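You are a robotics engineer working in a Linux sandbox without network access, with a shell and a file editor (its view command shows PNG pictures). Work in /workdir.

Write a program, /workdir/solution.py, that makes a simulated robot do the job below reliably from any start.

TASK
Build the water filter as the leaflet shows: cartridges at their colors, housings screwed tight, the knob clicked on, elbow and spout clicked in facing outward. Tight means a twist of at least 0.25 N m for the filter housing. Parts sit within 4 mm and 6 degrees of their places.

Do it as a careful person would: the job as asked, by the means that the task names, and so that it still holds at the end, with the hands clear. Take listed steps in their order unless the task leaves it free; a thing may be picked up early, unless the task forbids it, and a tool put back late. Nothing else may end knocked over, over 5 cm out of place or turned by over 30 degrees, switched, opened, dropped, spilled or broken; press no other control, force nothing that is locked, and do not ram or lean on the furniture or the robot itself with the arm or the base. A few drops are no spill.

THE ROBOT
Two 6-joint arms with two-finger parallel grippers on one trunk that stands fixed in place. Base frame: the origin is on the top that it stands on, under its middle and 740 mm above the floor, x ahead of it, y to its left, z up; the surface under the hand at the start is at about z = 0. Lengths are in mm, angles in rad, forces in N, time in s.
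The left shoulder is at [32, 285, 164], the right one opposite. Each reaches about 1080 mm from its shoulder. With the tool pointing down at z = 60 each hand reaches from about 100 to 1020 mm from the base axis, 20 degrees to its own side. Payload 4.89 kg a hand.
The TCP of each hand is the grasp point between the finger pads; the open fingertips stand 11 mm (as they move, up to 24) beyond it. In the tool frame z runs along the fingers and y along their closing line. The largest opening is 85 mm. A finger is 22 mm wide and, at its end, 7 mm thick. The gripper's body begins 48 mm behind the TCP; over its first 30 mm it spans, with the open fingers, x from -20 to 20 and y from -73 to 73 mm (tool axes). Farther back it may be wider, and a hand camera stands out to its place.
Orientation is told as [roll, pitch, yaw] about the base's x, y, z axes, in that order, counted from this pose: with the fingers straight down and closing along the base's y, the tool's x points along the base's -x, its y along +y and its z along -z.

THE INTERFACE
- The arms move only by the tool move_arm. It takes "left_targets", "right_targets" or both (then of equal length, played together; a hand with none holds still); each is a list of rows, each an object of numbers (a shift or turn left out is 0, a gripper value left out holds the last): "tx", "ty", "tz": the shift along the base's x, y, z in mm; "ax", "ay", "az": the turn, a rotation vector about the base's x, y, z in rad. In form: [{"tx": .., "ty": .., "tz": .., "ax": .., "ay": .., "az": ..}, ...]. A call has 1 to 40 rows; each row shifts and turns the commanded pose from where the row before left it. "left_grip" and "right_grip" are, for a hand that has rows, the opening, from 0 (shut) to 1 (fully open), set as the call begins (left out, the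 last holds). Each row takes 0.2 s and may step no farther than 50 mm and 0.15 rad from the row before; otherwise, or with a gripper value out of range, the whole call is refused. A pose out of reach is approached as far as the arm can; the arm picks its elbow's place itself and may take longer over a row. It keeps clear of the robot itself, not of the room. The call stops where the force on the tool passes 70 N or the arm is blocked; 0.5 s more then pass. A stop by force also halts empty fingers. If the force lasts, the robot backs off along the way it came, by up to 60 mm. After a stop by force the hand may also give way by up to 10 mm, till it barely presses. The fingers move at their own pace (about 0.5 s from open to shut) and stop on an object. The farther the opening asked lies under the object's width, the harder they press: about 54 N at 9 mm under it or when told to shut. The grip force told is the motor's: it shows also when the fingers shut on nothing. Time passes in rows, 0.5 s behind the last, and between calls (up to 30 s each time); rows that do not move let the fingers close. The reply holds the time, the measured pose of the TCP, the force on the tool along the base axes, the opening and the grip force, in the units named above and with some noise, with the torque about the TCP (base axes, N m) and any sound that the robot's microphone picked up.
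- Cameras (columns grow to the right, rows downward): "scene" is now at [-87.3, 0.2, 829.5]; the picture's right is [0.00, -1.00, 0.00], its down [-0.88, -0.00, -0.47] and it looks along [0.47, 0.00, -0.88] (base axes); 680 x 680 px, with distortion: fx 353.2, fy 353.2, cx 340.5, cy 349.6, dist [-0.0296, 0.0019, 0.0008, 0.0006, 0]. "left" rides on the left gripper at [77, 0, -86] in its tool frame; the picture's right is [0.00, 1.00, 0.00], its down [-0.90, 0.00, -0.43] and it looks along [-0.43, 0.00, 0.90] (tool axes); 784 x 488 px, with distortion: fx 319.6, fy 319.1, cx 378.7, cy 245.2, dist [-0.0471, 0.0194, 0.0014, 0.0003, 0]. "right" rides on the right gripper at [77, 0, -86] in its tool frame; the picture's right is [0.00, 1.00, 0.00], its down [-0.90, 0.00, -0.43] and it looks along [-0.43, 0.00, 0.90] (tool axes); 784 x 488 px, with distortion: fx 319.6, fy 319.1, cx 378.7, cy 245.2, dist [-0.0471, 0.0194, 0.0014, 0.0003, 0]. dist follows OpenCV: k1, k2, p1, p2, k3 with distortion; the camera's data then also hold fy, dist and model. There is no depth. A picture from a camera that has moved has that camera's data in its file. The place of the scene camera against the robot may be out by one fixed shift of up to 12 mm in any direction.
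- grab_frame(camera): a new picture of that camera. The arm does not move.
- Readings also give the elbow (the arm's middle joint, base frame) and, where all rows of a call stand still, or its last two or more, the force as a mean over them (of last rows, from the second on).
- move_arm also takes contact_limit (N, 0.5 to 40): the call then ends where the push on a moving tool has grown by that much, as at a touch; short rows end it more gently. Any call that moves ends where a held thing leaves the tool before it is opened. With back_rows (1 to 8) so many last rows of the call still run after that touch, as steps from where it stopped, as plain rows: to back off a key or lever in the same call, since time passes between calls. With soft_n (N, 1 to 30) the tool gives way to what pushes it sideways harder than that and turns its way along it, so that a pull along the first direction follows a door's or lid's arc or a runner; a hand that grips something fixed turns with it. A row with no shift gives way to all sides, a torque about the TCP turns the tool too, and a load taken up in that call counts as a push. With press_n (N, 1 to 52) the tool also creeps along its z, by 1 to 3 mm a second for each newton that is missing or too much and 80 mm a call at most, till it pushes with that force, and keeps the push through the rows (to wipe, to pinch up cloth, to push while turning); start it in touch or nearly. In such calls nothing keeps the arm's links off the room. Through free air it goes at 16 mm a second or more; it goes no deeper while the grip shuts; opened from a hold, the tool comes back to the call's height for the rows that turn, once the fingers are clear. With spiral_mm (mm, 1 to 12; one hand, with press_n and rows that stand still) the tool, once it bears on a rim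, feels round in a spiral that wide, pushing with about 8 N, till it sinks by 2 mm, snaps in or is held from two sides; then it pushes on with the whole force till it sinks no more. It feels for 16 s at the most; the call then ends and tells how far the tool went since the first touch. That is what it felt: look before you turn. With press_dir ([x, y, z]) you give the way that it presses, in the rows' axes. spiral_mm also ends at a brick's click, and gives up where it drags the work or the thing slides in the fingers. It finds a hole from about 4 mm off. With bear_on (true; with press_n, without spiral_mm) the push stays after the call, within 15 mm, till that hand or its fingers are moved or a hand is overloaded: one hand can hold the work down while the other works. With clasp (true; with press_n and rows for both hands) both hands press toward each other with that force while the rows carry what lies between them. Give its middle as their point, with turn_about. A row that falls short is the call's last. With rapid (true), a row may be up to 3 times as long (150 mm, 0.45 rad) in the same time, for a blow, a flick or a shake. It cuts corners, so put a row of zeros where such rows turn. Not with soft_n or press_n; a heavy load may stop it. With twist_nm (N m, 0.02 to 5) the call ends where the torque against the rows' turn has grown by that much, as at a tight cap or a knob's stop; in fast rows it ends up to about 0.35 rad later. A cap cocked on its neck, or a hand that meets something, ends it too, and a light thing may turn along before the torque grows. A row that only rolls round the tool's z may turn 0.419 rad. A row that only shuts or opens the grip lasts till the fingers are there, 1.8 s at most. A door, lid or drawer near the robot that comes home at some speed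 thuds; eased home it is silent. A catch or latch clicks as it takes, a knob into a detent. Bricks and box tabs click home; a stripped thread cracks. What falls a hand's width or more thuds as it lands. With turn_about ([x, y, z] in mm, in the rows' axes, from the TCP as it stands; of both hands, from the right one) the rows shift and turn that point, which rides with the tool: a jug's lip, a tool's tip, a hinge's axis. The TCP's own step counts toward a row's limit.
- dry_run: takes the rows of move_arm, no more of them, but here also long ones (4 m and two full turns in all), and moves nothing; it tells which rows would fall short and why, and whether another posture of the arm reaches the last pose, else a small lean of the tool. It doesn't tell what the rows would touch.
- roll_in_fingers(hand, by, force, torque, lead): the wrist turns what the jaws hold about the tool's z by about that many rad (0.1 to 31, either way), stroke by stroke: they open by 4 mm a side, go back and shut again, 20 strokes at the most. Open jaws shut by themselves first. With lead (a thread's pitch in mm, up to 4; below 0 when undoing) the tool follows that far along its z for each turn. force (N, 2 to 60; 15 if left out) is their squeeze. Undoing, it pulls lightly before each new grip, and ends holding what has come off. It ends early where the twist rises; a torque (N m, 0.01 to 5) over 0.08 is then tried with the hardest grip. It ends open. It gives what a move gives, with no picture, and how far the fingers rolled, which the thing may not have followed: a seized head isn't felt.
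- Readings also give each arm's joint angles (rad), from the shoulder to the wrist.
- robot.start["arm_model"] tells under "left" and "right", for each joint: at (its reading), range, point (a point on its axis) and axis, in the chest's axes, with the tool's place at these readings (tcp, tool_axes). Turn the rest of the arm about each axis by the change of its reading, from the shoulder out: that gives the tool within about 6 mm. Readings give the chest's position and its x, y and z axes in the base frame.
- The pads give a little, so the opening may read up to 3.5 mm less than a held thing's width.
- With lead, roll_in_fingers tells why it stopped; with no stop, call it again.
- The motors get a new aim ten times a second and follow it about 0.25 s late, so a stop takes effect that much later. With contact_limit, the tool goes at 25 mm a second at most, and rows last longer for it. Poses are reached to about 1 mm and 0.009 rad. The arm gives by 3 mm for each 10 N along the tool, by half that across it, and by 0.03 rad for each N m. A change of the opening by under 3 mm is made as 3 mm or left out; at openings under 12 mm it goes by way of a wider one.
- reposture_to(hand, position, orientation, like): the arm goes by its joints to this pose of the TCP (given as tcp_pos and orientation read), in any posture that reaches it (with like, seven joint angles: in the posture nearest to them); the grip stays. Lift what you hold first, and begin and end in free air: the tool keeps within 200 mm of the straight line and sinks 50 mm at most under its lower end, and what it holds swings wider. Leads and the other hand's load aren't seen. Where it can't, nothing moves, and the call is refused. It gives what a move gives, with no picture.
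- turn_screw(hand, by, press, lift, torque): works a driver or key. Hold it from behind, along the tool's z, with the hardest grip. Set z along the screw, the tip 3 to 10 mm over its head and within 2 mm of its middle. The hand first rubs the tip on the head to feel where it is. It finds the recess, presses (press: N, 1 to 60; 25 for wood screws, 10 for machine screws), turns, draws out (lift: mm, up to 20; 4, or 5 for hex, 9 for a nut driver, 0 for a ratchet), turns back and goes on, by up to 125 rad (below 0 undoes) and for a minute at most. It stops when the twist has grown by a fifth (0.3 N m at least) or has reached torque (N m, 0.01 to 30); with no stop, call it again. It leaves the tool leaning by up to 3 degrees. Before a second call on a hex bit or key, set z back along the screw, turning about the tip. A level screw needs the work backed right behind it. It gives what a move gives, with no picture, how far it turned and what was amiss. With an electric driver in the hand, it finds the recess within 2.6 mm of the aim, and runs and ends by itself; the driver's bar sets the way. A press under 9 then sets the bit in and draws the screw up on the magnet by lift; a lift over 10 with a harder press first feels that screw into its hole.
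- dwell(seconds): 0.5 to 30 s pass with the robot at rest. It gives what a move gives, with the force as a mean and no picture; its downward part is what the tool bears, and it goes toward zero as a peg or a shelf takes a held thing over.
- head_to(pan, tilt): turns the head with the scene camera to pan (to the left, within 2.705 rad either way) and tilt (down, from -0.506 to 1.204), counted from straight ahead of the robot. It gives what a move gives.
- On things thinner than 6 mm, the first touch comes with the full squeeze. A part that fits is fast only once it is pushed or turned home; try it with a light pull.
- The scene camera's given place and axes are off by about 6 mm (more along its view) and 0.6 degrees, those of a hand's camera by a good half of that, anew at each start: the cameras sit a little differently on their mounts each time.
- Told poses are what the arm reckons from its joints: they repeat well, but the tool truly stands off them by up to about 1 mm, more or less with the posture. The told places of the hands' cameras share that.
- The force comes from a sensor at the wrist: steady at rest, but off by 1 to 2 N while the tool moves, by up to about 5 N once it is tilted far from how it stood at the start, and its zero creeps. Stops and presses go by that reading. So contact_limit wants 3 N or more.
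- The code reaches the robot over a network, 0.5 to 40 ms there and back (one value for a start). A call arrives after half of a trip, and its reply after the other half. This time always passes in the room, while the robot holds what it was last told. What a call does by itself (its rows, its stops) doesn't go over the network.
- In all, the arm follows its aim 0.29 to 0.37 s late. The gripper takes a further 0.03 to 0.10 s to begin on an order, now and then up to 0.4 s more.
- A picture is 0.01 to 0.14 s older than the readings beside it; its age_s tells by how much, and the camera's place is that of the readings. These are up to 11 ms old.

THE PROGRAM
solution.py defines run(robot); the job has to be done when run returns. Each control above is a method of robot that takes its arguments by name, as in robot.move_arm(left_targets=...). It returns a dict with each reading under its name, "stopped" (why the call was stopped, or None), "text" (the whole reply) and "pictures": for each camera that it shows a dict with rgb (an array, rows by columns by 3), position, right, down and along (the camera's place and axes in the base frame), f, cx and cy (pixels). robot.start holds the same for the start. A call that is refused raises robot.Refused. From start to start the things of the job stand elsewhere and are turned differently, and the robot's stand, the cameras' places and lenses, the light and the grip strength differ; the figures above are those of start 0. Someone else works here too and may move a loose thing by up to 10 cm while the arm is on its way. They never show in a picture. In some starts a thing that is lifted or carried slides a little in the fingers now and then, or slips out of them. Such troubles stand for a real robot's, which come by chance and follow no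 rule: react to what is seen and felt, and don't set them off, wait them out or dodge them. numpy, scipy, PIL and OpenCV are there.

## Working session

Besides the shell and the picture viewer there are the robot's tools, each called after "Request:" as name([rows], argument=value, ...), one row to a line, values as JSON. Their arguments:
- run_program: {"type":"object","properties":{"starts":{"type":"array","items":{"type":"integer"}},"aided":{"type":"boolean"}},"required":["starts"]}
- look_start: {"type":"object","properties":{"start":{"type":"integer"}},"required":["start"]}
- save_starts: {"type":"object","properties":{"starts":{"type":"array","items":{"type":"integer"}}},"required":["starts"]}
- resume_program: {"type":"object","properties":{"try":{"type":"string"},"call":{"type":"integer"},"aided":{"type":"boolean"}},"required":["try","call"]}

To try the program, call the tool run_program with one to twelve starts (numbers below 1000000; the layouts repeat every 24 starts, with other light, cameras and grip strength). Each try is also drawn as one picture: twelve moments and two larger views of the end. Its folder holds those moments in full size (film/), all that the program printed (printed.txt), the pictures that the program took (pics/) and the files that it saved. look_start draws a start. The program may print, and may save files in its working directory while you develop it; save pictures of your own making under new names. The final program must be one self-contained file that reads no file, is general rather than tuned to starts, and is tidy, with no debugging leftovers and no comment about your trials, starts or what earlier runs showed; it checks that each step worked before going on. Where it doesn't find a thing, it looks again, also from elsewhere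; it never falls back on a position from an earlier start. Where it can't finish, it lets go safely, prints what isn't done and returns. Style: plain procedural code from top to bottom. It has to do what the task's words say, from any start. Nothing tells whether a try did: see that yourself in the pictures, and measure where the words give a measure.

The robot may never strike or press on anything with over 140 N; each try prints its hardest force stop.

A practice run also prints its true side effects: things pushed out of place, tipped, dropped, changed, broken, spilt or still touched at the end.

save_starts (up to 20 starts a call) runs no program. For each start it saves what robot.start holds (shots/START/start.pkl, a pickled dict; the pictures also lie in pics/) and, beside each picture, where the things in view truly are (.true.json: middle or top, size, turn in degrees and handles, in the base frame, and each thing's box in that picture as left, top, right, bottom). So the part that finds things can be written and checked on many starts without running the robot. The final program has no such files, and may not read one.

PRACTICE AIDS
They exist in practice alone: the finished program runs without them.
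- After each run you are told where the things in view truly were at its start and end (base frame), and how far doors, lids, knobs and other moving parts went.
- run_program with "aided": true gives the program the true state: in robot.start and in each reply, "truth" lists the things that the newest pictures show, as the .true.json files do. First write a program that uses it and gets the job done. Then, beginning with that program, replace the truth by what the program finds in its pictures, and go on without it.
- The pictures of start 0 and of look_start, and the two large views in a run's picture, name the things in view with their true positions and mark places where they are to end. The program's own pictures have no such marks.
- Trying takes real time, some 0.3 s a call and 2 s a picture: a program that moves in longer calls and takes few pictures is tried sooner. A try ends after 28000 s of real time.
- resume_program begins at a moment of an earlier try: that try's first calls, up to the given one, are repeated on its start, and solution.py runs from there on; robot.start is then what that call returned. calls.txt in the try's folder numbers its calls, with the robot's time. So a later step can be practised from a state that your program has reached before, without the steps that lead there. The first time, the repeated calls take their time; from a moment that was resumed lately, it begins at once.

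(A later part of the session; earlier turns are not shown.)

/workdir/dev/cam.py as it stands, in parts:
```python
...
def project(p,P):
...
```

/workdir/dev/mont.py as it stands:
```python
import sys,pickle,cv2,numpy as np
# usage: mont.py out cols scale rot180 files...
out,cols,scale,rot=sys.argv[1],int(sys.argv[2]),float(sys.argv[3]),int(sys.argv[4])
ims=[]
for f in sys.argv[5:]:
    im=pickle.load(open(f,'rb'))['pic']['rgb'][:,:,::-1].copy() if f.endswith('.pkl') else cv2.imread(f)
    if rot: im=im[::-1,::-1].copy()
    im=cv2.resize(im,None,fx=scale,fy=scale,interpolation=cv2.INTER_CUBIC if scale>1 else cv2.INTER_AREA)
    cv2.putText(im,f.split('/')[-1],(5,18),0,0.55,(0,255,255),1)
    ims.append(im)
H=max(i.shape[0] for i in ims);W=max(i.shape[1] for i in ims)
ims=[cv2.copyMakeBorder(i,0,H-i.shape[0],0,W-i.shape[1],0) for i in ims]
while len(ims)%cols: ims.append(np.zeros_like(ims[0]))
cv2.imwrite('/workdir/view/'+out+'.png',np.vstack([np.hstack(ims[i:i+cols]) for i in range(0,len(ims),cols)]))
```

Request:
run_program(starts=[0])

```text
start 0: the program ran to its end; ended at 65 s after 64 calls; force stops 0; side effects: none; picture: runs/005_start0/film.png
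truly, at the start (base frame, mm): water filter base middle [177.0, -10.0, 33.0], turned 89.0 degrees; seal ring middle [281.0, -266.0, 15.0], turned -80.0 degrees; white filter cartridge middle [358.0, 122.0, 45.0], turned 51.0 degrees; seal ring middle [296.0, -349.0, 15.0], turned -80.0 degrees; black filter cartridge middle [404.0, 474.0, 45.0], turned -133.0 degrees; seal ring middle [311.0, -432.0, 15.0], turned -80.0 degrees; green filter cartridge middle [172.0, 278.0, 45.0], turned 60.0 degrees; filter housing middle [364.0, 258.0, 28.0], turned 39.0 degrees; filter housing middle [272.0, 393.0, 28.0], turned 173.0 degrees; filter housing middle [604.0, 307.0, 28.0], turned -35.0 degrees; inlet elbow middle [432.0, -217.0, 9.0], turned -32.0 degrees; flow knob middle [354.0, -124.0, 11.0], turned -126.0 degrees; filter spout middle [533.0, -439.0, 10.0], turned -20.0 degrees; water filter leaflet middle [594.0, 10.0, 133.0], turned -87.0 degrees; spout holder middle [457.0, -389.0, 11.0], turned -79.0 degrees
truly, at the end (base frame, mm): water filter base middle [177.0, -10.0, 33.0], turned 89.0 degrees; seal ring middle [281.0, -266.0, 15.0], turned -80.0 degrees; white filter cartridge middle [358.0, 122.0, 45.0], turned 51.0 degrees; seal ring middle [296.0, -349.0, 15.0], turned -80.0 degrees; black filter cartridge middle [404.0, 474.0, 45.0], turned -133.0 degrees; seal ring middle [311.0, -432.0, 15.0], turned -80.0 degrees; green filter cartridge middle [176.0, 279.0, 45.0], turned 58.0 degrees; filter housing middle [364.0, 258.0, 28.0], turned 39.0 degrees; filter housing middle [272.0, 393.0, 28.0], turned 173.0 degrees; filter housing middle [604.0, 307.0, 28.0], turned -35.0 degrees; inlet elbow middle [432.0, -217.0, 9.0], turned -32.0 degrees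; flow knob middle [354.0, -124.0, 11.0], turned -126.0 degrees; filter spout middle [533.0, -439.0, 10.0], turned -20.0 degrees; water filter leaflet middle [594.0, 10.0, 133.0], turned -87.0 degrees; seal rest middle [296.0, -349.0, 6.0], turned -80.0 degrees; spout holder middle [457.0, -389.0, 11.0], turned -79.0 degrees
-0.5   0.07  0.06] [-0.16  0.16  0.2 ] F [-2.9, 0.3, 2.3] w 85.2 q [0.161, -0.304, 0.0, 2.147, 2.129, 0.506, -1.243]
left go [380. 200. 260.] err [ 0.1  0.  -0.5] [0. 0. 0.] F [0.6, -0.3, 0.6] w 56.4 q [0.251, -0.29, 0.0, 2.039, 1.751, 1.571, 0.251]
left go [380.1 200.  259.5] err [0. 0. 0.] [0. 0. 0.] F [0.7, -0.5, 0.5] w 56.4 q [0.251, -0.29, 0.0, 2.039, 1.751, 1.571, 0.251]
left go [380. 200. 260.] err [-0.2 -0.3  0.3] [0. 0. 0.] F [0.4, 0.0, 0.6] w 25.2 q [0.25, -0.29, 0.0, 2.037, 1.747, 1.571, 0.251]
left go [379.8 199.7 260.3] err [0. 0. 0.] [0. 0. 0.] F [0.4, 0.1, 0.6] w 25.2 q [0.25, -0.29, 0.0, 2.037, 1.747, 1.571, 0.251]
left go [380. 200. 260.] err [-0.2 -0.3  0.2] [0. 0. 0.] F [0.4, 0.3, 0.6] w 0.0 q [0.251, -0.29, 0.0, 2.037, 1.747, 1.571, 0.251]
left go [379.8 199.7 260.2] err [0. 0. 0.] [0. 0. 0.] F [0.3, -0.2, 0.9] w 0.0 q [0.251, -0.29, 0.0, 2.037, 1.747, 1.571, 0.251]
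left go [380. 200. 260.] err [0.1 0.6 0.2] [ 0.    0.11 -0.07] F [0.2, 0.1, 0.6] w 85.2 q [0.248, -0.29, 0.0, 2.037, 1.745, 1.569, -1.325]
left go [380.1 200.6 260.2] err [0. 0. 0.] [0.   0.   0.06] F [0.3, -0.2, 0.8] w 85.2 q [0.248, -0.29, 0.0, 2.037, 1.747, 1.569, -1.323]
right go [380.   -17.97 380.04] err [0.7  0.07 0.56] [0.01 0.29 0.23] F [-2.1, 0.0, 2.2] w 85.2 q [0.159, -0.302, 0.0, 2.145, 2.128, 0.503, -1.244]
left go [380. 200. 260.] err [ 0.  -0.4  0.1] [-0.11  0.11 -0.01] F [0.6, 0.1, 0.7] w 56.4 q [0.25, -0.288, 0.0, 2.037, 1.747, 1.569, -1.319]
left go [380.  199.6 260.1] err [0. 0. 0.] [ 0.11 -0.    0.  ] F [0.5, -0.1, 0.5] w 56.4 q [0.251, -0.288, 0.0, 2.037, 1.747, 1.569, -1.319]
left go [380. 200. 260.] err [-0.1  0.5  0.1] [-0.11 -0.4  -0.01] F [0.4, -0.4, 0.2] w 25.2 q [0.25, -0.295, 0.0, 2.044, 1.756, 1.573, -1.321]
left go [379.9 200.5 260.1] err [0. 0. 0.] [0. 0. 0.] F [0.3, -0.4, 0.2] w 25.2 q [0.25, -0.295, 0.0, 2.044, 1.756, 1.571, -1.321]
left go [380. 200. 260.] err [-0.1 -0.8  0. ] [-0.11  0.11 -0.01] F [0.1, -0.6, 0.2] w 0.0 q [0.251, -0.288, 0.0, 2.037, 1.747, 1.569, -1.319]
left go [379.9 199.2 260. ] err [0. 0. 0.] [0. 0. 0.] F [0.0, -0.3, -0.3] w 0.0 q [0.251, -0.288, 0.0, 2.037, 1.747, 1.569, -1.319]
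right go [ 333.36 -192.46  366.17] err [0.04 0.06 0.23] [ 0.44 -0.35 -0.36] F [-1.0, 2.7, 0.8] w 85.2 q [-0.028, 0.003, 0.0, 1.609, 0.637, 1.14, -2.876]
{'stopped': None, 'text': 'every row is in reach', 'every row is in reach': '', 'pictures': {}}
{'stopped': None, 'text': 'every row is in reach', 'every row is in reach': '', 'pictures': {}}
```

```bash
cd /workdir; R=runs/005_start0; head -24 $R/printed.txt | cut -c1-190; python3 dev/mont.py a 3 0.82 1 $R/b?.pkl $R/cart1.pkl $R/hous2.pkl; python3 dev/mont.py b 3 0.82 1 $R/side100.pkl $R/side0.pkl $R/front100.pkl $R/front66.pkl $R/front30.pkl $R/front0.pkl $R/own66.pkl $R/own0.pkl $R/mast.pkl
```

```text
left go [450. 450. 340.] err [-0.7 -0.1  0.2] [-0.23 -0.11 -0.  ] F [0.4, -0.5, 0.9] w 85.2 q [-0.429, -0.3, 0.0, 1.84, 1.539, 1.566, -0.429]
right go [ 350. -200.  300.] err [-0.2  0.1  0.2] [-0.11 -0.17 -0.  ] F [0.1, -0.6, 0.2] w 85.2 q [0.274, -0.37, 0.0, 1.988, 1.621, 1.573, 0.274]
right go [179.54 -10.   212.29] err [-0.94  0.2  -0.99] [-0.39  0.08  0.22] F [0.7, 0.6, -0.4] w 85.2 q [0.85, -0.093, 0.0, 1.984, 1.705, 1.374, 0.829]
right go [177.   -81.   161.76] err [1.4  0.3  0.44] [-0.13  0.52 -0.22] F [0.1, 1.3, 0.1] w 85.2 q [0.853, -0.281, 0.0, 2.292, 1.995, 1.573, -0.714]
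right go [ 177.   -117.4   107.12] err [-0.7   1.    0.38] [0.13 0.   0.01] F [-0.2, 1.1, -0.1] w 85.2 q [0.67, -0.415, 0.0, 2.573, 2.264, 1.44, -0.895]
right go [ 181.37 -100.    107.39] err [ 0.23 -0.3   0.21] [-0.29  0.02  0.12] F [0.2, -0.7, -0.1] w 85.2 q [0.803, -0.246, 0.0, 2.431, 2.175, 1.569, 0.801]
right go [ 181.24 -147.35   95.2 ] err [0.86 0.15 0.1 ] [ 0.12 -0.26  0.09] F [0.0, 0.6, -0.9] w 85.2 q [0.756, -0.337, 0.0, 2.525, 2.176, 1.649, 1.801]
right go [300. -80. 250.] err [ 0.8 -0.4 -0.4] [ 0.21  0.14 -0.18] F [-0.7, -0.2, -1.7] w 85.2 q [0.625, -0.209, 0.0, 2.005, 1.798, 1.567, -0.419]
right go [217.9  -17.21 176.79] err [-0.8   0.31  0.01] [ 0.07 -0.28 -0.01] F [-0.3, 0.0, 0.2] w 85.2 q [0.846, -0.094, 0.0, 2.101, 1.969, 1.508, -2.122]
right go [211.54 -16.09 102.71] err [ 0.46 -0.01  0.09] [0.17 0.14 0.13] F [0.5, 1.6, 0.6] w 85.2 q [0.637, 0.134, 0.0, 2.096, 1.785, 1.145, -2.431]
right go [187.28 104.06 102.75] err [-0.48 -0.36  0.35] [-0.01 -0.02 -0.11] F [-0.4, 0.9, -0.2] w 85.2 q [0.925, 0.229, 0.0, 2.011, 2.196, 1.232, -1.698]
right go [166.03 143.08  92.96] err [0.37 0.12 0.04] [ 0.2  -0.06  0.25] F [0.4, 0.0, -0.6] w 85.2 q [1.185, 0.36, 0.0, 1.819, 2.138, 1.656, -1.086]
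right go [ 203.53 -139.66   96.76] err [-0.33  0.16 -0.56] [ 0.35 -0.13 -0.07] F [-0.5, 1.5, 0.5] w 85.2 q [0.309, -0.138, 0.0, 2.381, 1.717, 1.192, -2.587]
right go [ 300. -100.  250.] err [0.7 0.2 0.2] [-0.11  0.4  -0.1 ] F [-1.2, -0.6, -0.7] w 85.2 q [0.583, -0.248, 0.0, 2.032, 1.777, 1.569, -0.986]
right go [358.   103.06 124.82] err [ 0.   -0.06 -0.12] [-0.08  0.16  0.07] F [-0.3, 0.2, 1.3] w 85.2 q [0.723, 0.267, 0.0, 1.974, 2.468, 1.318, -0.819]
right go [330.  50. 250.] err [0.1 0.2 0.2] [ 0.29 -0.29 -0.22] F [0.2, 0.6, -0.3] w 85.2 q [0.799, 0.103, 0.0, 1.714, 1.824, 1.571, -0.768]
right go [352.56 272.13 111.66] err [-0.76 -0.03 -0.46] [-0.56  0.19 -0.05] F [-0.3, -1.6, -1.2] w 85.2 q [1.073, 0.78, 0.0, 1.077, 1.74, 1.822, -1.164]
right go [ 330. -100.  300.] err [-0.1  0.4  0.6] [ 0.63 -0.51  0.18] F [-0.3, 0.8, -0.1] w 85.2 q [0.543, -0.229, 0.0, 1.894, 1.677, 1.567, -1.031]
left go [380. 200. 260.] err [-0.1 -0.3 -0.6] [0.11 0.   0.  ] F [0.7, -0.1, 0.8] w 85.2 q [0.253, -0.288, 0.0, 2.039, 1.751, 1.573, 0.253]
left go [379.9 199.7 259.4] err [0.2 0.3 0.1] [-0.11  0.    0.  ] F [0.4, -0.1, 0.8] w 85.2 q [0.251, -0.29, 0.0, 2.039, 1.751, 1.571, 0.251]
right go [380.   -17.97 380.04] err [-0.5   0.07  0.06] [-0.16  0.16  0.2 ] F [-2.9, 0.3, 2.3] w 85.2 q [0.161, -0.304, 0.0, 2.147, 2.129, 0.506, -1.243]
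left go [380. 200. 260.] err [ 0.1  0.  -0.5] [0. 0. 0.] F [0.6, -0.3, 0.6] w 56.4 q [0.251, -0.29, 0.0, 2.039, 1.751, 1.571, 0.251]
left go [380.1 200.  259.5] err [0. 0. 0.] [0. 0. 0.] F [0.7, -0.5, 0.5] w 56.4 q [0.251, -0.29, 0.0, 2.039, 1.751, 1.571, 0.251]
left go [380. 200. 260.] err [-0.2 -0.3  0.3] [0. 0. 0.] F [0.4, 0.0, 0.6] w 25.2 q [0.25, -0.29, 0.0, 2.037, 1.747, 1.571, 0.251]
```

View /workdir/view/a.png

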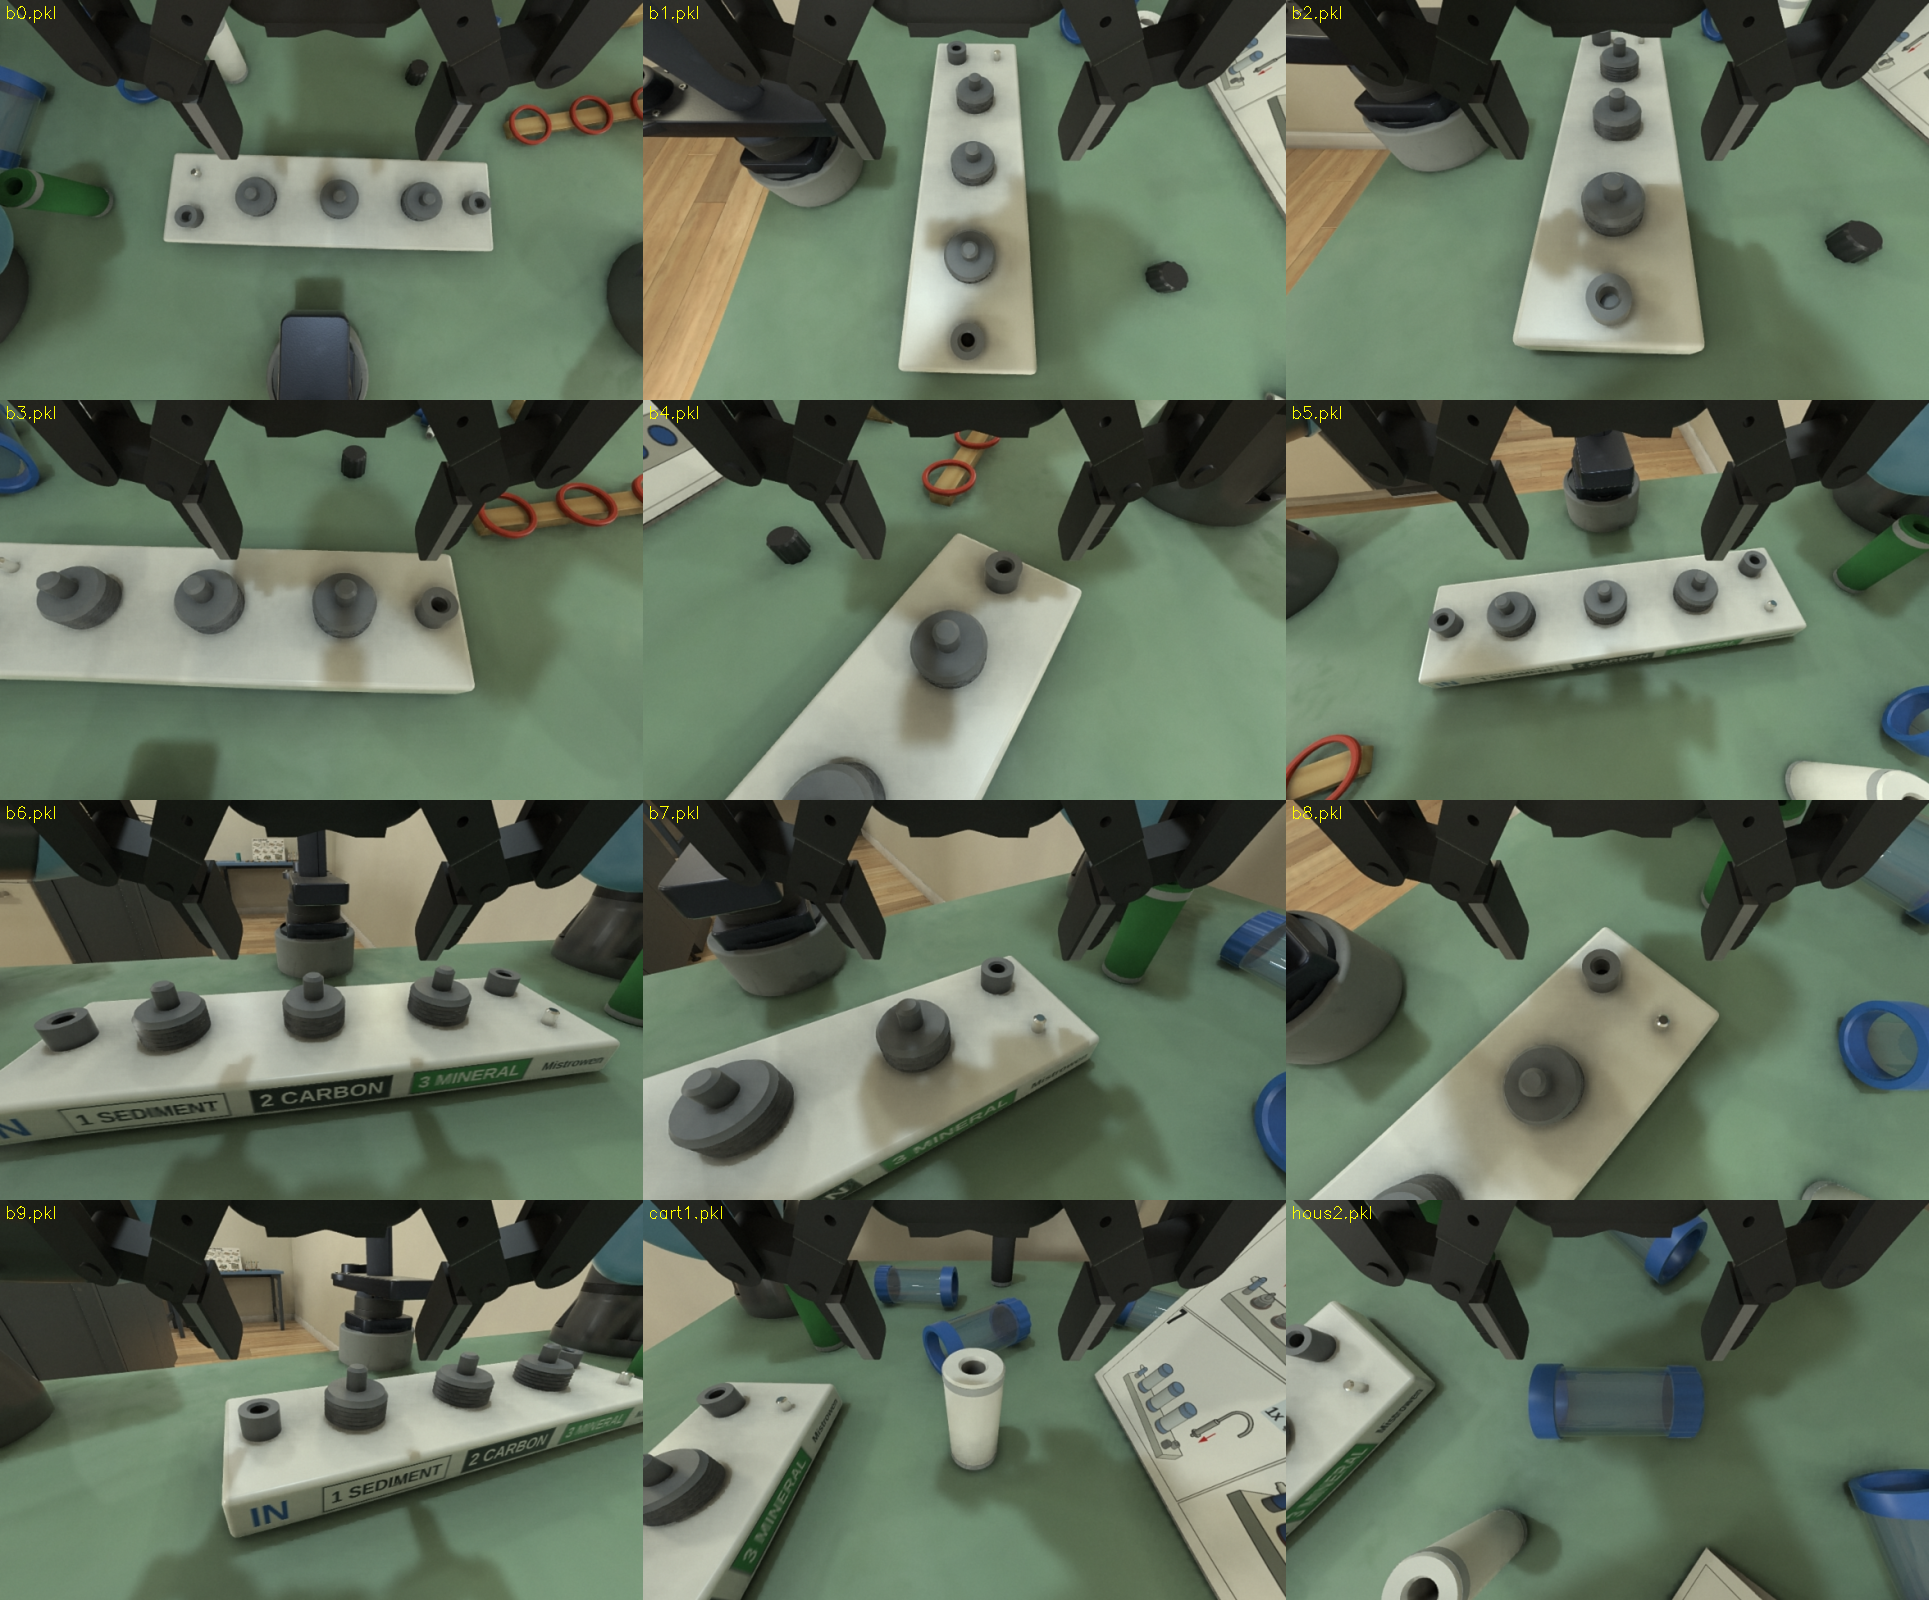

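View /workdir/view/b.png

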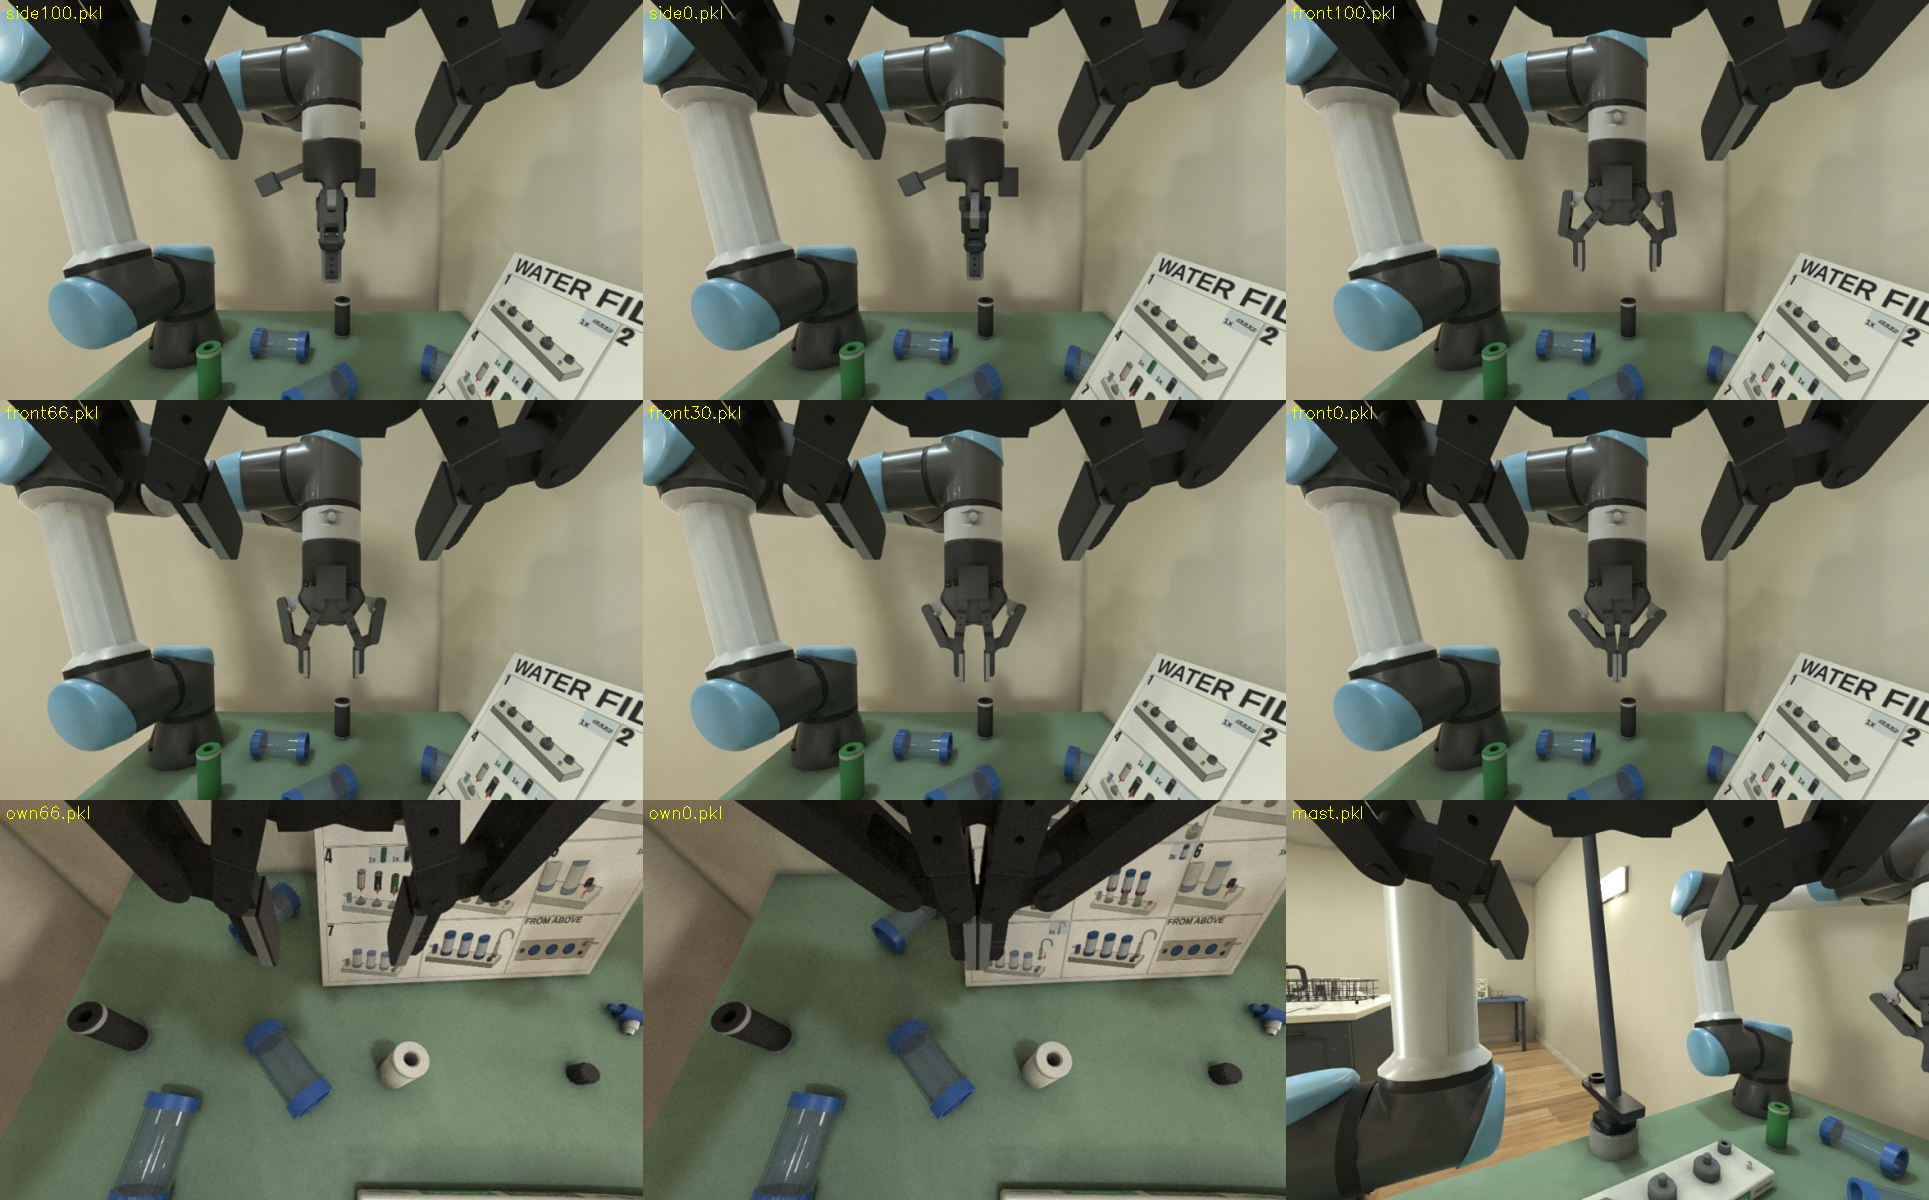

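```bash
cd /workdir; cat > dev/t3.py <<'E'
import sys; sys.path.insert(0,'/workdir/dev')
from cam import *
R='/workdir/runs/005_start0/'
def L(n): return pickle.load(open(R+n+'.pkl','rb'))['pic']
def crop(n,x,y,w,h,s):
    im=L(n)['rgb'][::-1,::-1,::-1][y:y+h,x:x+w]
    im=(255*(im/255.)**0.7).astype(np.uint8)
    return cv2.resize(im,None,fx=s,fy=s,interpolation=cv2.INTER_CUBIC)
k=1/0.82
def c(n,x,y): return crop(n,int(x*k)-60,int(y*k)-55,120,110,4)
a=np.hstack([c('b9',260,218),c('b9',355,200),c('b7',397,222),c('b7',353,175)])
b=np.hstack([c('b8',376,220),c('b8',316,172),c('b2',323,298),c('b6',550,215)])
d=np.hstack([c('cart1',330,180),c('cart1',330,245),c('hous2',270,200),c('hous2',395,200)])
cv2.imwrite('/workdir/view/a.png',np.vstack([a,b,d]))
E
python3 dev/t3.py
```

```text
(no output)
```

View /workdir/view/a.png

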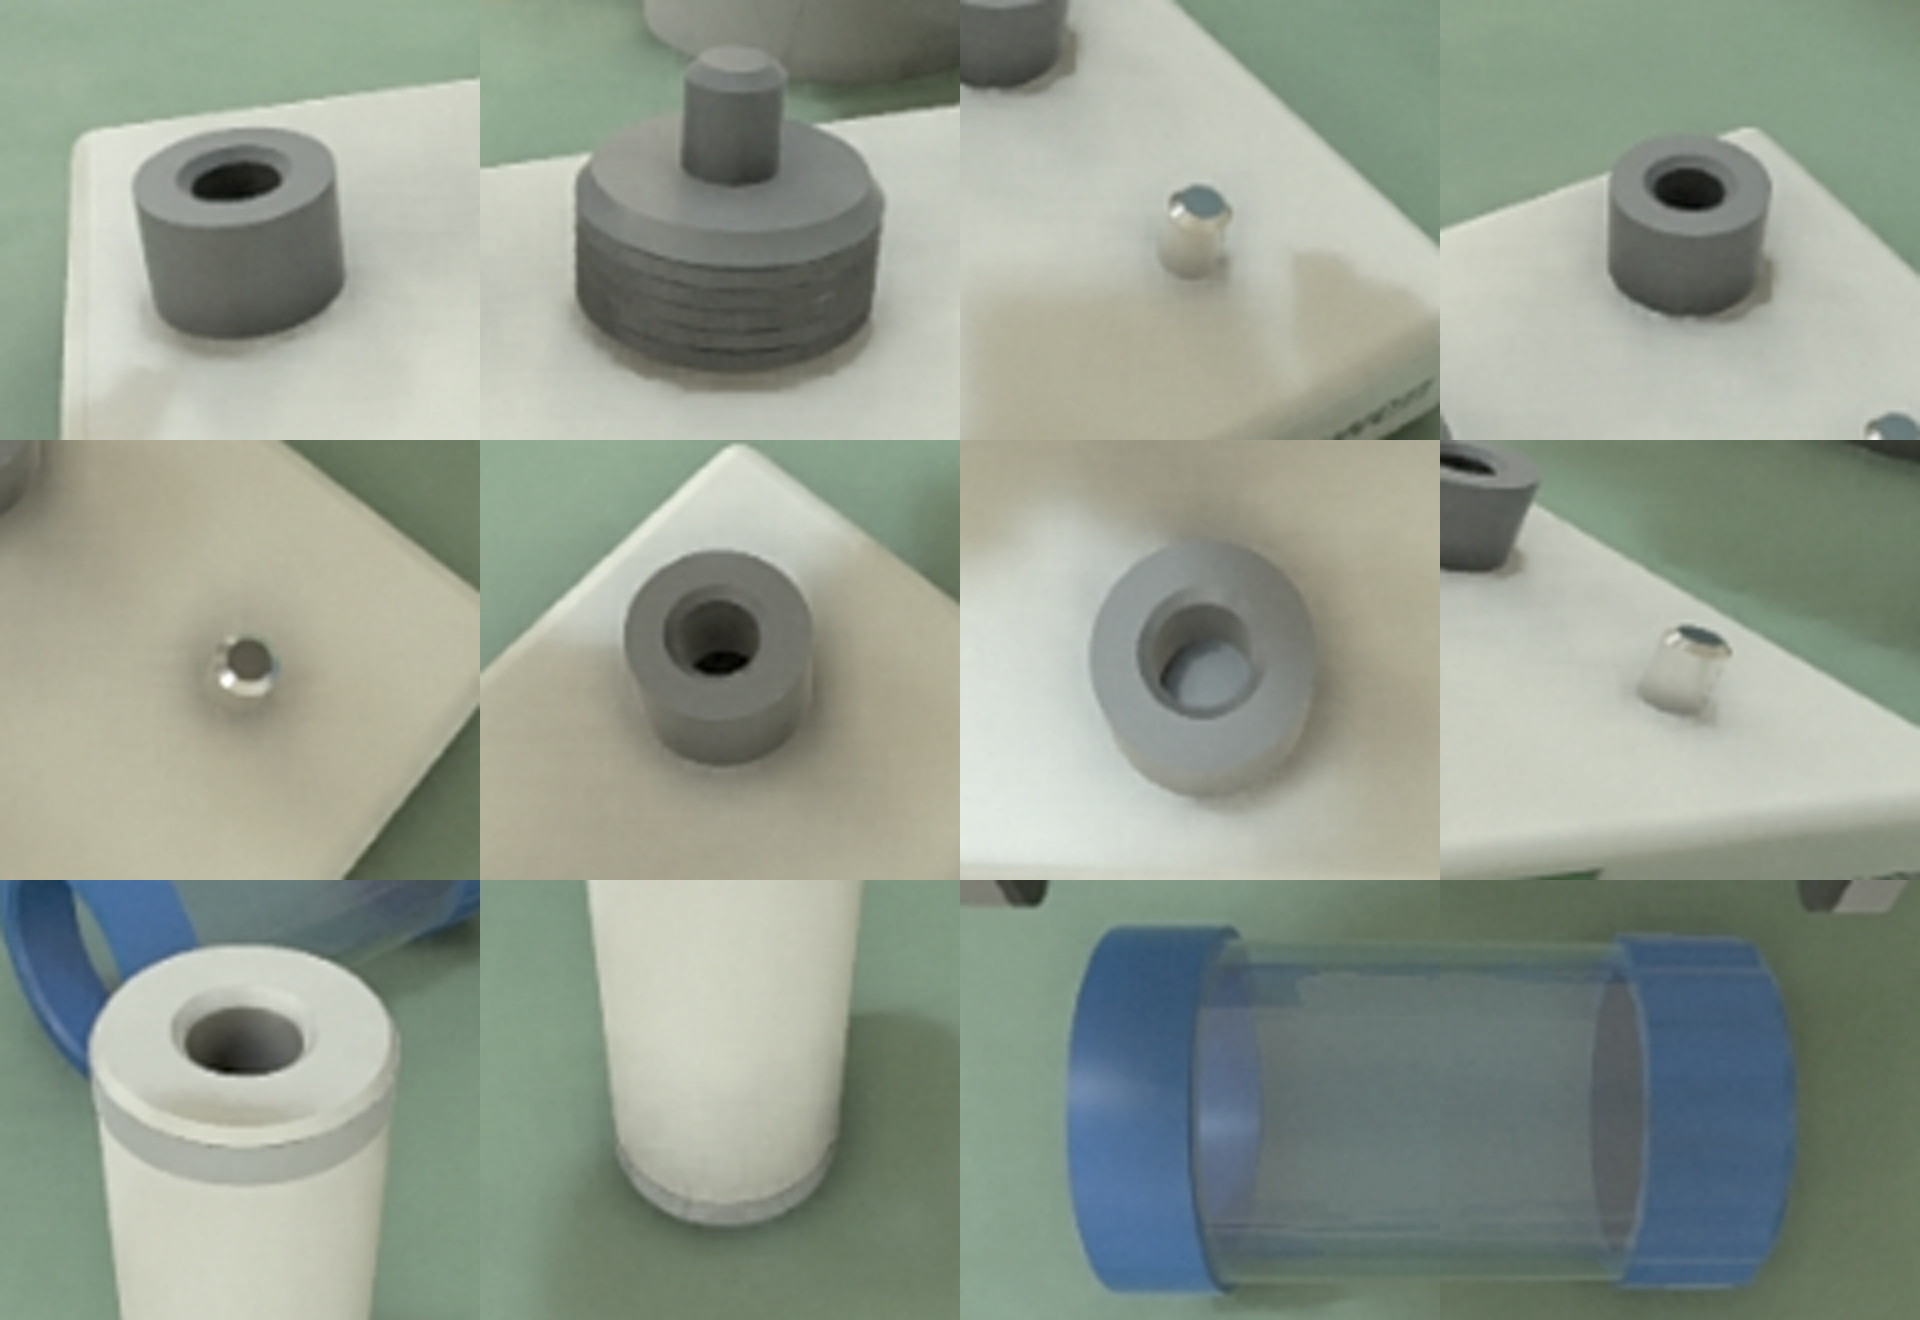

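```bash
cd /workdir; cat > dev/fit0.py <<'E'
import sys; sys.path.insert(0,'/workdir/dev')
from cam import *
from scipy.spatial.transform import Rotation as Rot
from scipy.optimize import least_squares
np.set_printoptions(precision=2, suppress=True, linewidth=160)
def turned(prof,at=(0,0,0),axis=(0,0,1),bore=0,rims=None,n=32):
    s,r=np.array(prof,float).T
    return dict(s=s,r=r,at=np.array(at,float),axis=np.array(axis,float)/np.linalg.norm(axis),bore=bore,rims=range(len(s)) if rims is None else rims,n=n)
def block(lo,hi): return dict(lo=np.array(lo,float),hi=np.array(hi,float))
def inside(model,P,m=0.3):
    o=np.zeros(P.shape[:-1],bool)
    for k in model:
        if 'lo' in k: o|=((P>k['lo']+m)&(P<k['hi']-m)).all(-1)
        else:
            d=P-k['at'];s=d@k['axis'];r=np.sqrt(np.maximum((d*d).sum(-1)-s*s,0))
            o|=(s>k['s'][0]+m)&(s<k['s'][-1]-m)&(r<np.interp(s,k['s'],k['r'])-m)&(r>=k['bore']+m*(k['bore']>0))
    return o
def outline(model,eye):
    P=[];T=[]
    for k in model:
        if 'lo' in k:
            for ax in range(3):
                b,c=(ax+1)%3,(ax+2)%3
                for i in 0,1:
                    for j in 0,1:
                        n=[40,14,3][ax];p=np.zeros((n,3))
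                        p[:,ax]=k['lo'][ax]+(k['hi'][ax]-k['lo'][ax])*(np.arange(n)+1)/(n+1)
                        p[:,b]=(k['lo'],k['hi'])[i][b];p[:,c]=(k['lo'],k['hi'])[j][c]
                        P.append(p);T.append(np.tile(np.eye(3)[ax],(n,1)))
            continue
        a=k['axis'];w=eye-k['at'];h=w@a;u=w-h*a;d=np.linalg.norm(u);u=u/d;v=np.cross(a,u)
        t=(np.arange(k['n'])+.5)*2*np.pi/k['n']
        rad=np.cos(t)[:,None]*u+np.sin(t)[:,None]*v
        rims=[(k['s'][i],k['r'][i]) for i in k['rims']]+([(k['s'][0],k['bore']),(k['s'][-1],k['bore'])] if k['bore'] else [])
        for s,r in rims: P.append(k['at']+s*a+r*rad);T.append(np.cross(a,rad))
        for i in range(len(k['s'])-1):
            s0,s1,r0,r1=k['s'][i],k['s'][i+1],k['r'][i],k['r'][i+1]
            if s1-s0<4: continue
            c=np.clip((r0+(r1-r0)*(h-s0)/(s1-s0))/d,-1,1)
            for sg in -1,1:
                e=c*u+sg*np.sqrt(1-c*c)*v;f=(np.arange(6)[:,None]+1)/7
                A=k['at']+s0*a+r0*e;B=k['at']+s1*a+r1*e
                P.append(A+f*(B-A));T.append(np.tile((B-A)/np.linalg.norm(B-A),(6,1)))
    return np.vstack(P),np.vstack(T)
STEPS=np.r_[np.arange(.6,12,.8),np.arange(12,130,2.5)]
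def visible(model,P,eye):
    d=eye-P;d/=np.linalg.norm(d,axis=1)[:,None]
    return ~inside(model,P[:,None]+STEPS[:,None]*d[:,None]).any(1)
def shifted(p,c):
    A=np.array([p['right'],p['down'],p['along']]).T
    U,_,V=np.linalg.svd(A);A=U@V
    B=A@Rot.from_rotvec(np.array(c[3:])/200).as_matrix()
    return dict(p,position=p['position']+A@np.array(c[:3]),right=B[:,0],down=B[:,1],along=B[:,2])
def search(img,q,n,L):
    t=np.stack([-n[:,1],n[:,0]],1);o=np.arange(-L-1,L+1.01,.5)
    g=q[:,None,None]+o[None,:,None,None]*n[:,None,None]+np.array([-1.5,0,1.5])[None,None,:,None]*t[:,None,None]
    g=g.reshape(len(q),-1,2).astype(np.float32)
    v=cv2.remap(img,g[...,0],g[...,1],cv2.INTER_LINEAR).reshape(len(q),len(o),3,3).mean(2)
    e=np.linalg.norm(v[:,2:]-v[:,:-2],axis=2);o=o[1:-1]
    pk=(e[:,1:-1]>=e[:,:-2])&(e[:,1:-1]>=e[:,2:])
    i=np.argmax(pk*e[:,1:-1]*np.exp(-.5*(o[1:-1]/L)**2),1)+1;r=np.arange(len(q))
    a,b,c=e[r,i-1],e[r,i],e[r,i+1]
    return o[i]+.25*(a-c)/np.minimum(a-2*b+c,-1e-6),b*pk[r,i-1]
def fmask(p):
    m=np.zeros(p['rgb'].shape[:2],np.uint8)
    cv2.fillPoly(m,[np.array([[0,460],[90,375],[160,375],[250,285],[285,285],[285,340],[252,420],[270,440],[500,440],[520,420],[480,340],[480,285],[520,285],[610,375],[690,375],[784,460],[784,488],[0,488]])],1)
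    return m
def bundle(pics,make,pose,x,prior,Ls=(10,6,4,3,2,2),draw=None,cam0=None):
    # x: dict of parameters; prior: dict of sigmas (free ones)
    x=dict(x);x0=dict(x);keys=list(prior)
    imgs=[cv2.GaussianBlur(p['rgb'].astype(np.float32),(0,0),.7) for p in pics]
    def geo(x,p):
        p=shifted(p,[x['c%d'%i] for i in range(6)]);R,t=pose(x);eye=(p['position']-t)@R
        m=make(x);P,T=outline(m,eye);return p,R,t,eye,m,P,T
    for L in Ls:
        obs=[]
        for p0,img in zip(pics,imgs):
            p,R,t,eye,m,P,T=geo(x,p0);W=P@R.T+t
            q=project(p,W);d=project(p,W+.1*T@R.T)-q;n=np.stack([-d[:,1],d[:,0]],1);n/=np.linalg.norm(n,axis=1)[:,None]+1e-12
            ok=visible(m,P,eye)&(q[:,0]>6)&(q[:,0]<778)&(q[:,1]>6)&(q[:,1]<482)&((W-p['position'])@p['along']>30)
            ok[ok]=fmask(p)[q[ok,1].astype(int),q[ok,0].astype(int)]==0
            i=np.where(ok)[0]
            o,e=search(img,q[i],n[i],L)
            obs.append((i,q[i]+o[:,None]*n[i],n[i],np.clip((e-2)/20,0,1)))
        def res(v):
            y=dict(x,**dict(zip(keys,v)));out=[]
            for p0,(i,q,n,w) in zip(pics,obs):
                p,R,t,eye,m,P,T=geo(y,p0)
                r=((project(p,P[i]@R.T+t)-q)*n).sum(1);s=max(.4,L/5)
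                out.append(w*np.sign(r)*np.sqrt(np.log1p((r/s)**2)))
            return np.concatenate(out+[[(y[k]-x0[k])/prior[k] for k in keys]])
        s=least_squares(res,[x[k] for k in keys],max_nfev=8,x_scale=1.0,diff_step=None)
        x.update(zip(keys,s.x))
    print({k:round(float(x[k]),2) for k in keys},'cost',s.cost/len(s.fun))
    if draw:
        ims=[]
        for p0,(i,q,n,w) in zip(pics,obs):
            p,R,t,eye,m,P,T=geo(x,p0);u=project(p,P[i]@R.T+t);r=((u-q)*n).sum(1)
            im=cv2.resize(p['rgb'][:,:,::-1],None,fx=3,fy=3,interpolation=cv2.INTER_CUBIC)
            for a,b,c in zip(u,r,w): cv2.circle(im,tuple(((a*3+1)*16).astype(int).tolist()),20,(255,0,0) if c<.2 else (0,255,0) if abs(b)<.5 else (0,0,255),-1,cv2.LINE_AA,4)
            ims.append((im,u*3))
        return x,ims
    return x
def rz(a): return Rot.from_rotvec([0,0,a]).as_matrix()
def LD(run,n): return pickle.load(open(f'/workdir/runs/{run}/{n}.pkl','rb'))['pic']
E
cat > dev/t4.py <<'E'
from fit0 import *
pics=[LD('005_start0','b%d'%i) for i in range(10)]
def make(x):
    H=x['H']
    m=[block([-x['L'],-x['W'],0],[x['L'],x['W'],H])]
    for k in (-1,0,1):
        m.append(turned([(H,x['br']),(H+x['bh']-3,x['br']),(H+x['bh'],x['br2'])],(x['bx']+k*x['bp'],x['by'],0),rims=(0,1,2)))
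        m.append(turned([(H+x['bh']-1,x['pr']),(63,x['pr']),(x['ph'],x['pr']-2)],(x['bx']+k*x['bp'],x['by'],0),rims=(1,),n=12))
    m.append(turned([(H,x['sr']),(H+x['sh'],x['sr'])],(x['ix'],x['iy'],0),bore=0,n=24))
    m.append(turned([(H,x['sr']),(H+x['sh'],x['sr'])],(x['ox'],x['oy'],0),bore=0,n=24))
    for c in 'io': m.append(turned([(H+x['sh'],x['hr']),(H+x['sh']+.01,x['hr'])],(x[c+'x'],x[c+'y'],0),rims=(1,),n=12))
    m.append(turned([(H,x['kr']),(H+x['kh']-1.5,x['kr']),(H+x['kh'],x['kr']-1.5)],(x['kx'],x['ky'],0),n=12))
    return m
x=dict(X=177,Y=-10,A=89,Z=0,H=32,L=185,W=52,br=21,bh=18,br2=18,bx=0,bp=92,by=0,pr=6.5,ph=65,sr=13,sh=15,ix=-160,iy=0,ox=160,oy=24,hr=6.5,kr=4,kh=10,kx=160,ky=-26,**{'c%d'%i:0 for i in range(6)})
pose=lambda x:(rz(np.radians(x['A'])),np.array([x['X'],x['Y'],x['Z']]))
pr={k:3 for k in x if k not in('Z',)}
x,ims=bundle(pics,make,pose,x,pr,Ls=(12,10,8,6,4,3,2,2),draw=1)
pickle.dump(x,open('/workdir/dev/basefit.pkl','wb'))
cv2.imwrite('/workdir/view/a.png',np.vstack([ims[3][0][500:1100,200:2300],ims[7][0][400:1100,200:2300]]))
E
cd dev; time python3 t4.py
```

```text
{'X': 177.22, 'Y': -10.31, 'A': 88.82, 'H': 28.47, 'L': 184.41, 'W': 51.44, 'br': 20.71, 'bh': 20.4, 'br2': 19.92, 'bx': -9.98, 'bp': 90.11, 'by': -0.05, 'pr': 6.41, 'ph': 65.0, 'sr': 11.82, 'sh': 16.98, 'ix': -162.24, 'iy': -0.04, 'ox': 152.44, 'oy': 24.3, 'hr': 5.45, 'kr': 7.88, 'kh': 9.28, 'kx': 170.86, 'ky': -23.28, 'c0': -1.97, 'c1': 1.89, 'c2': -5.39, 'c3': 0.16, 'c4': 0.25, 'c5': -0.82} cost 0.36453104515288487
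real	0m38.700s
user	0m43.764s
sys	0m0.360s
```

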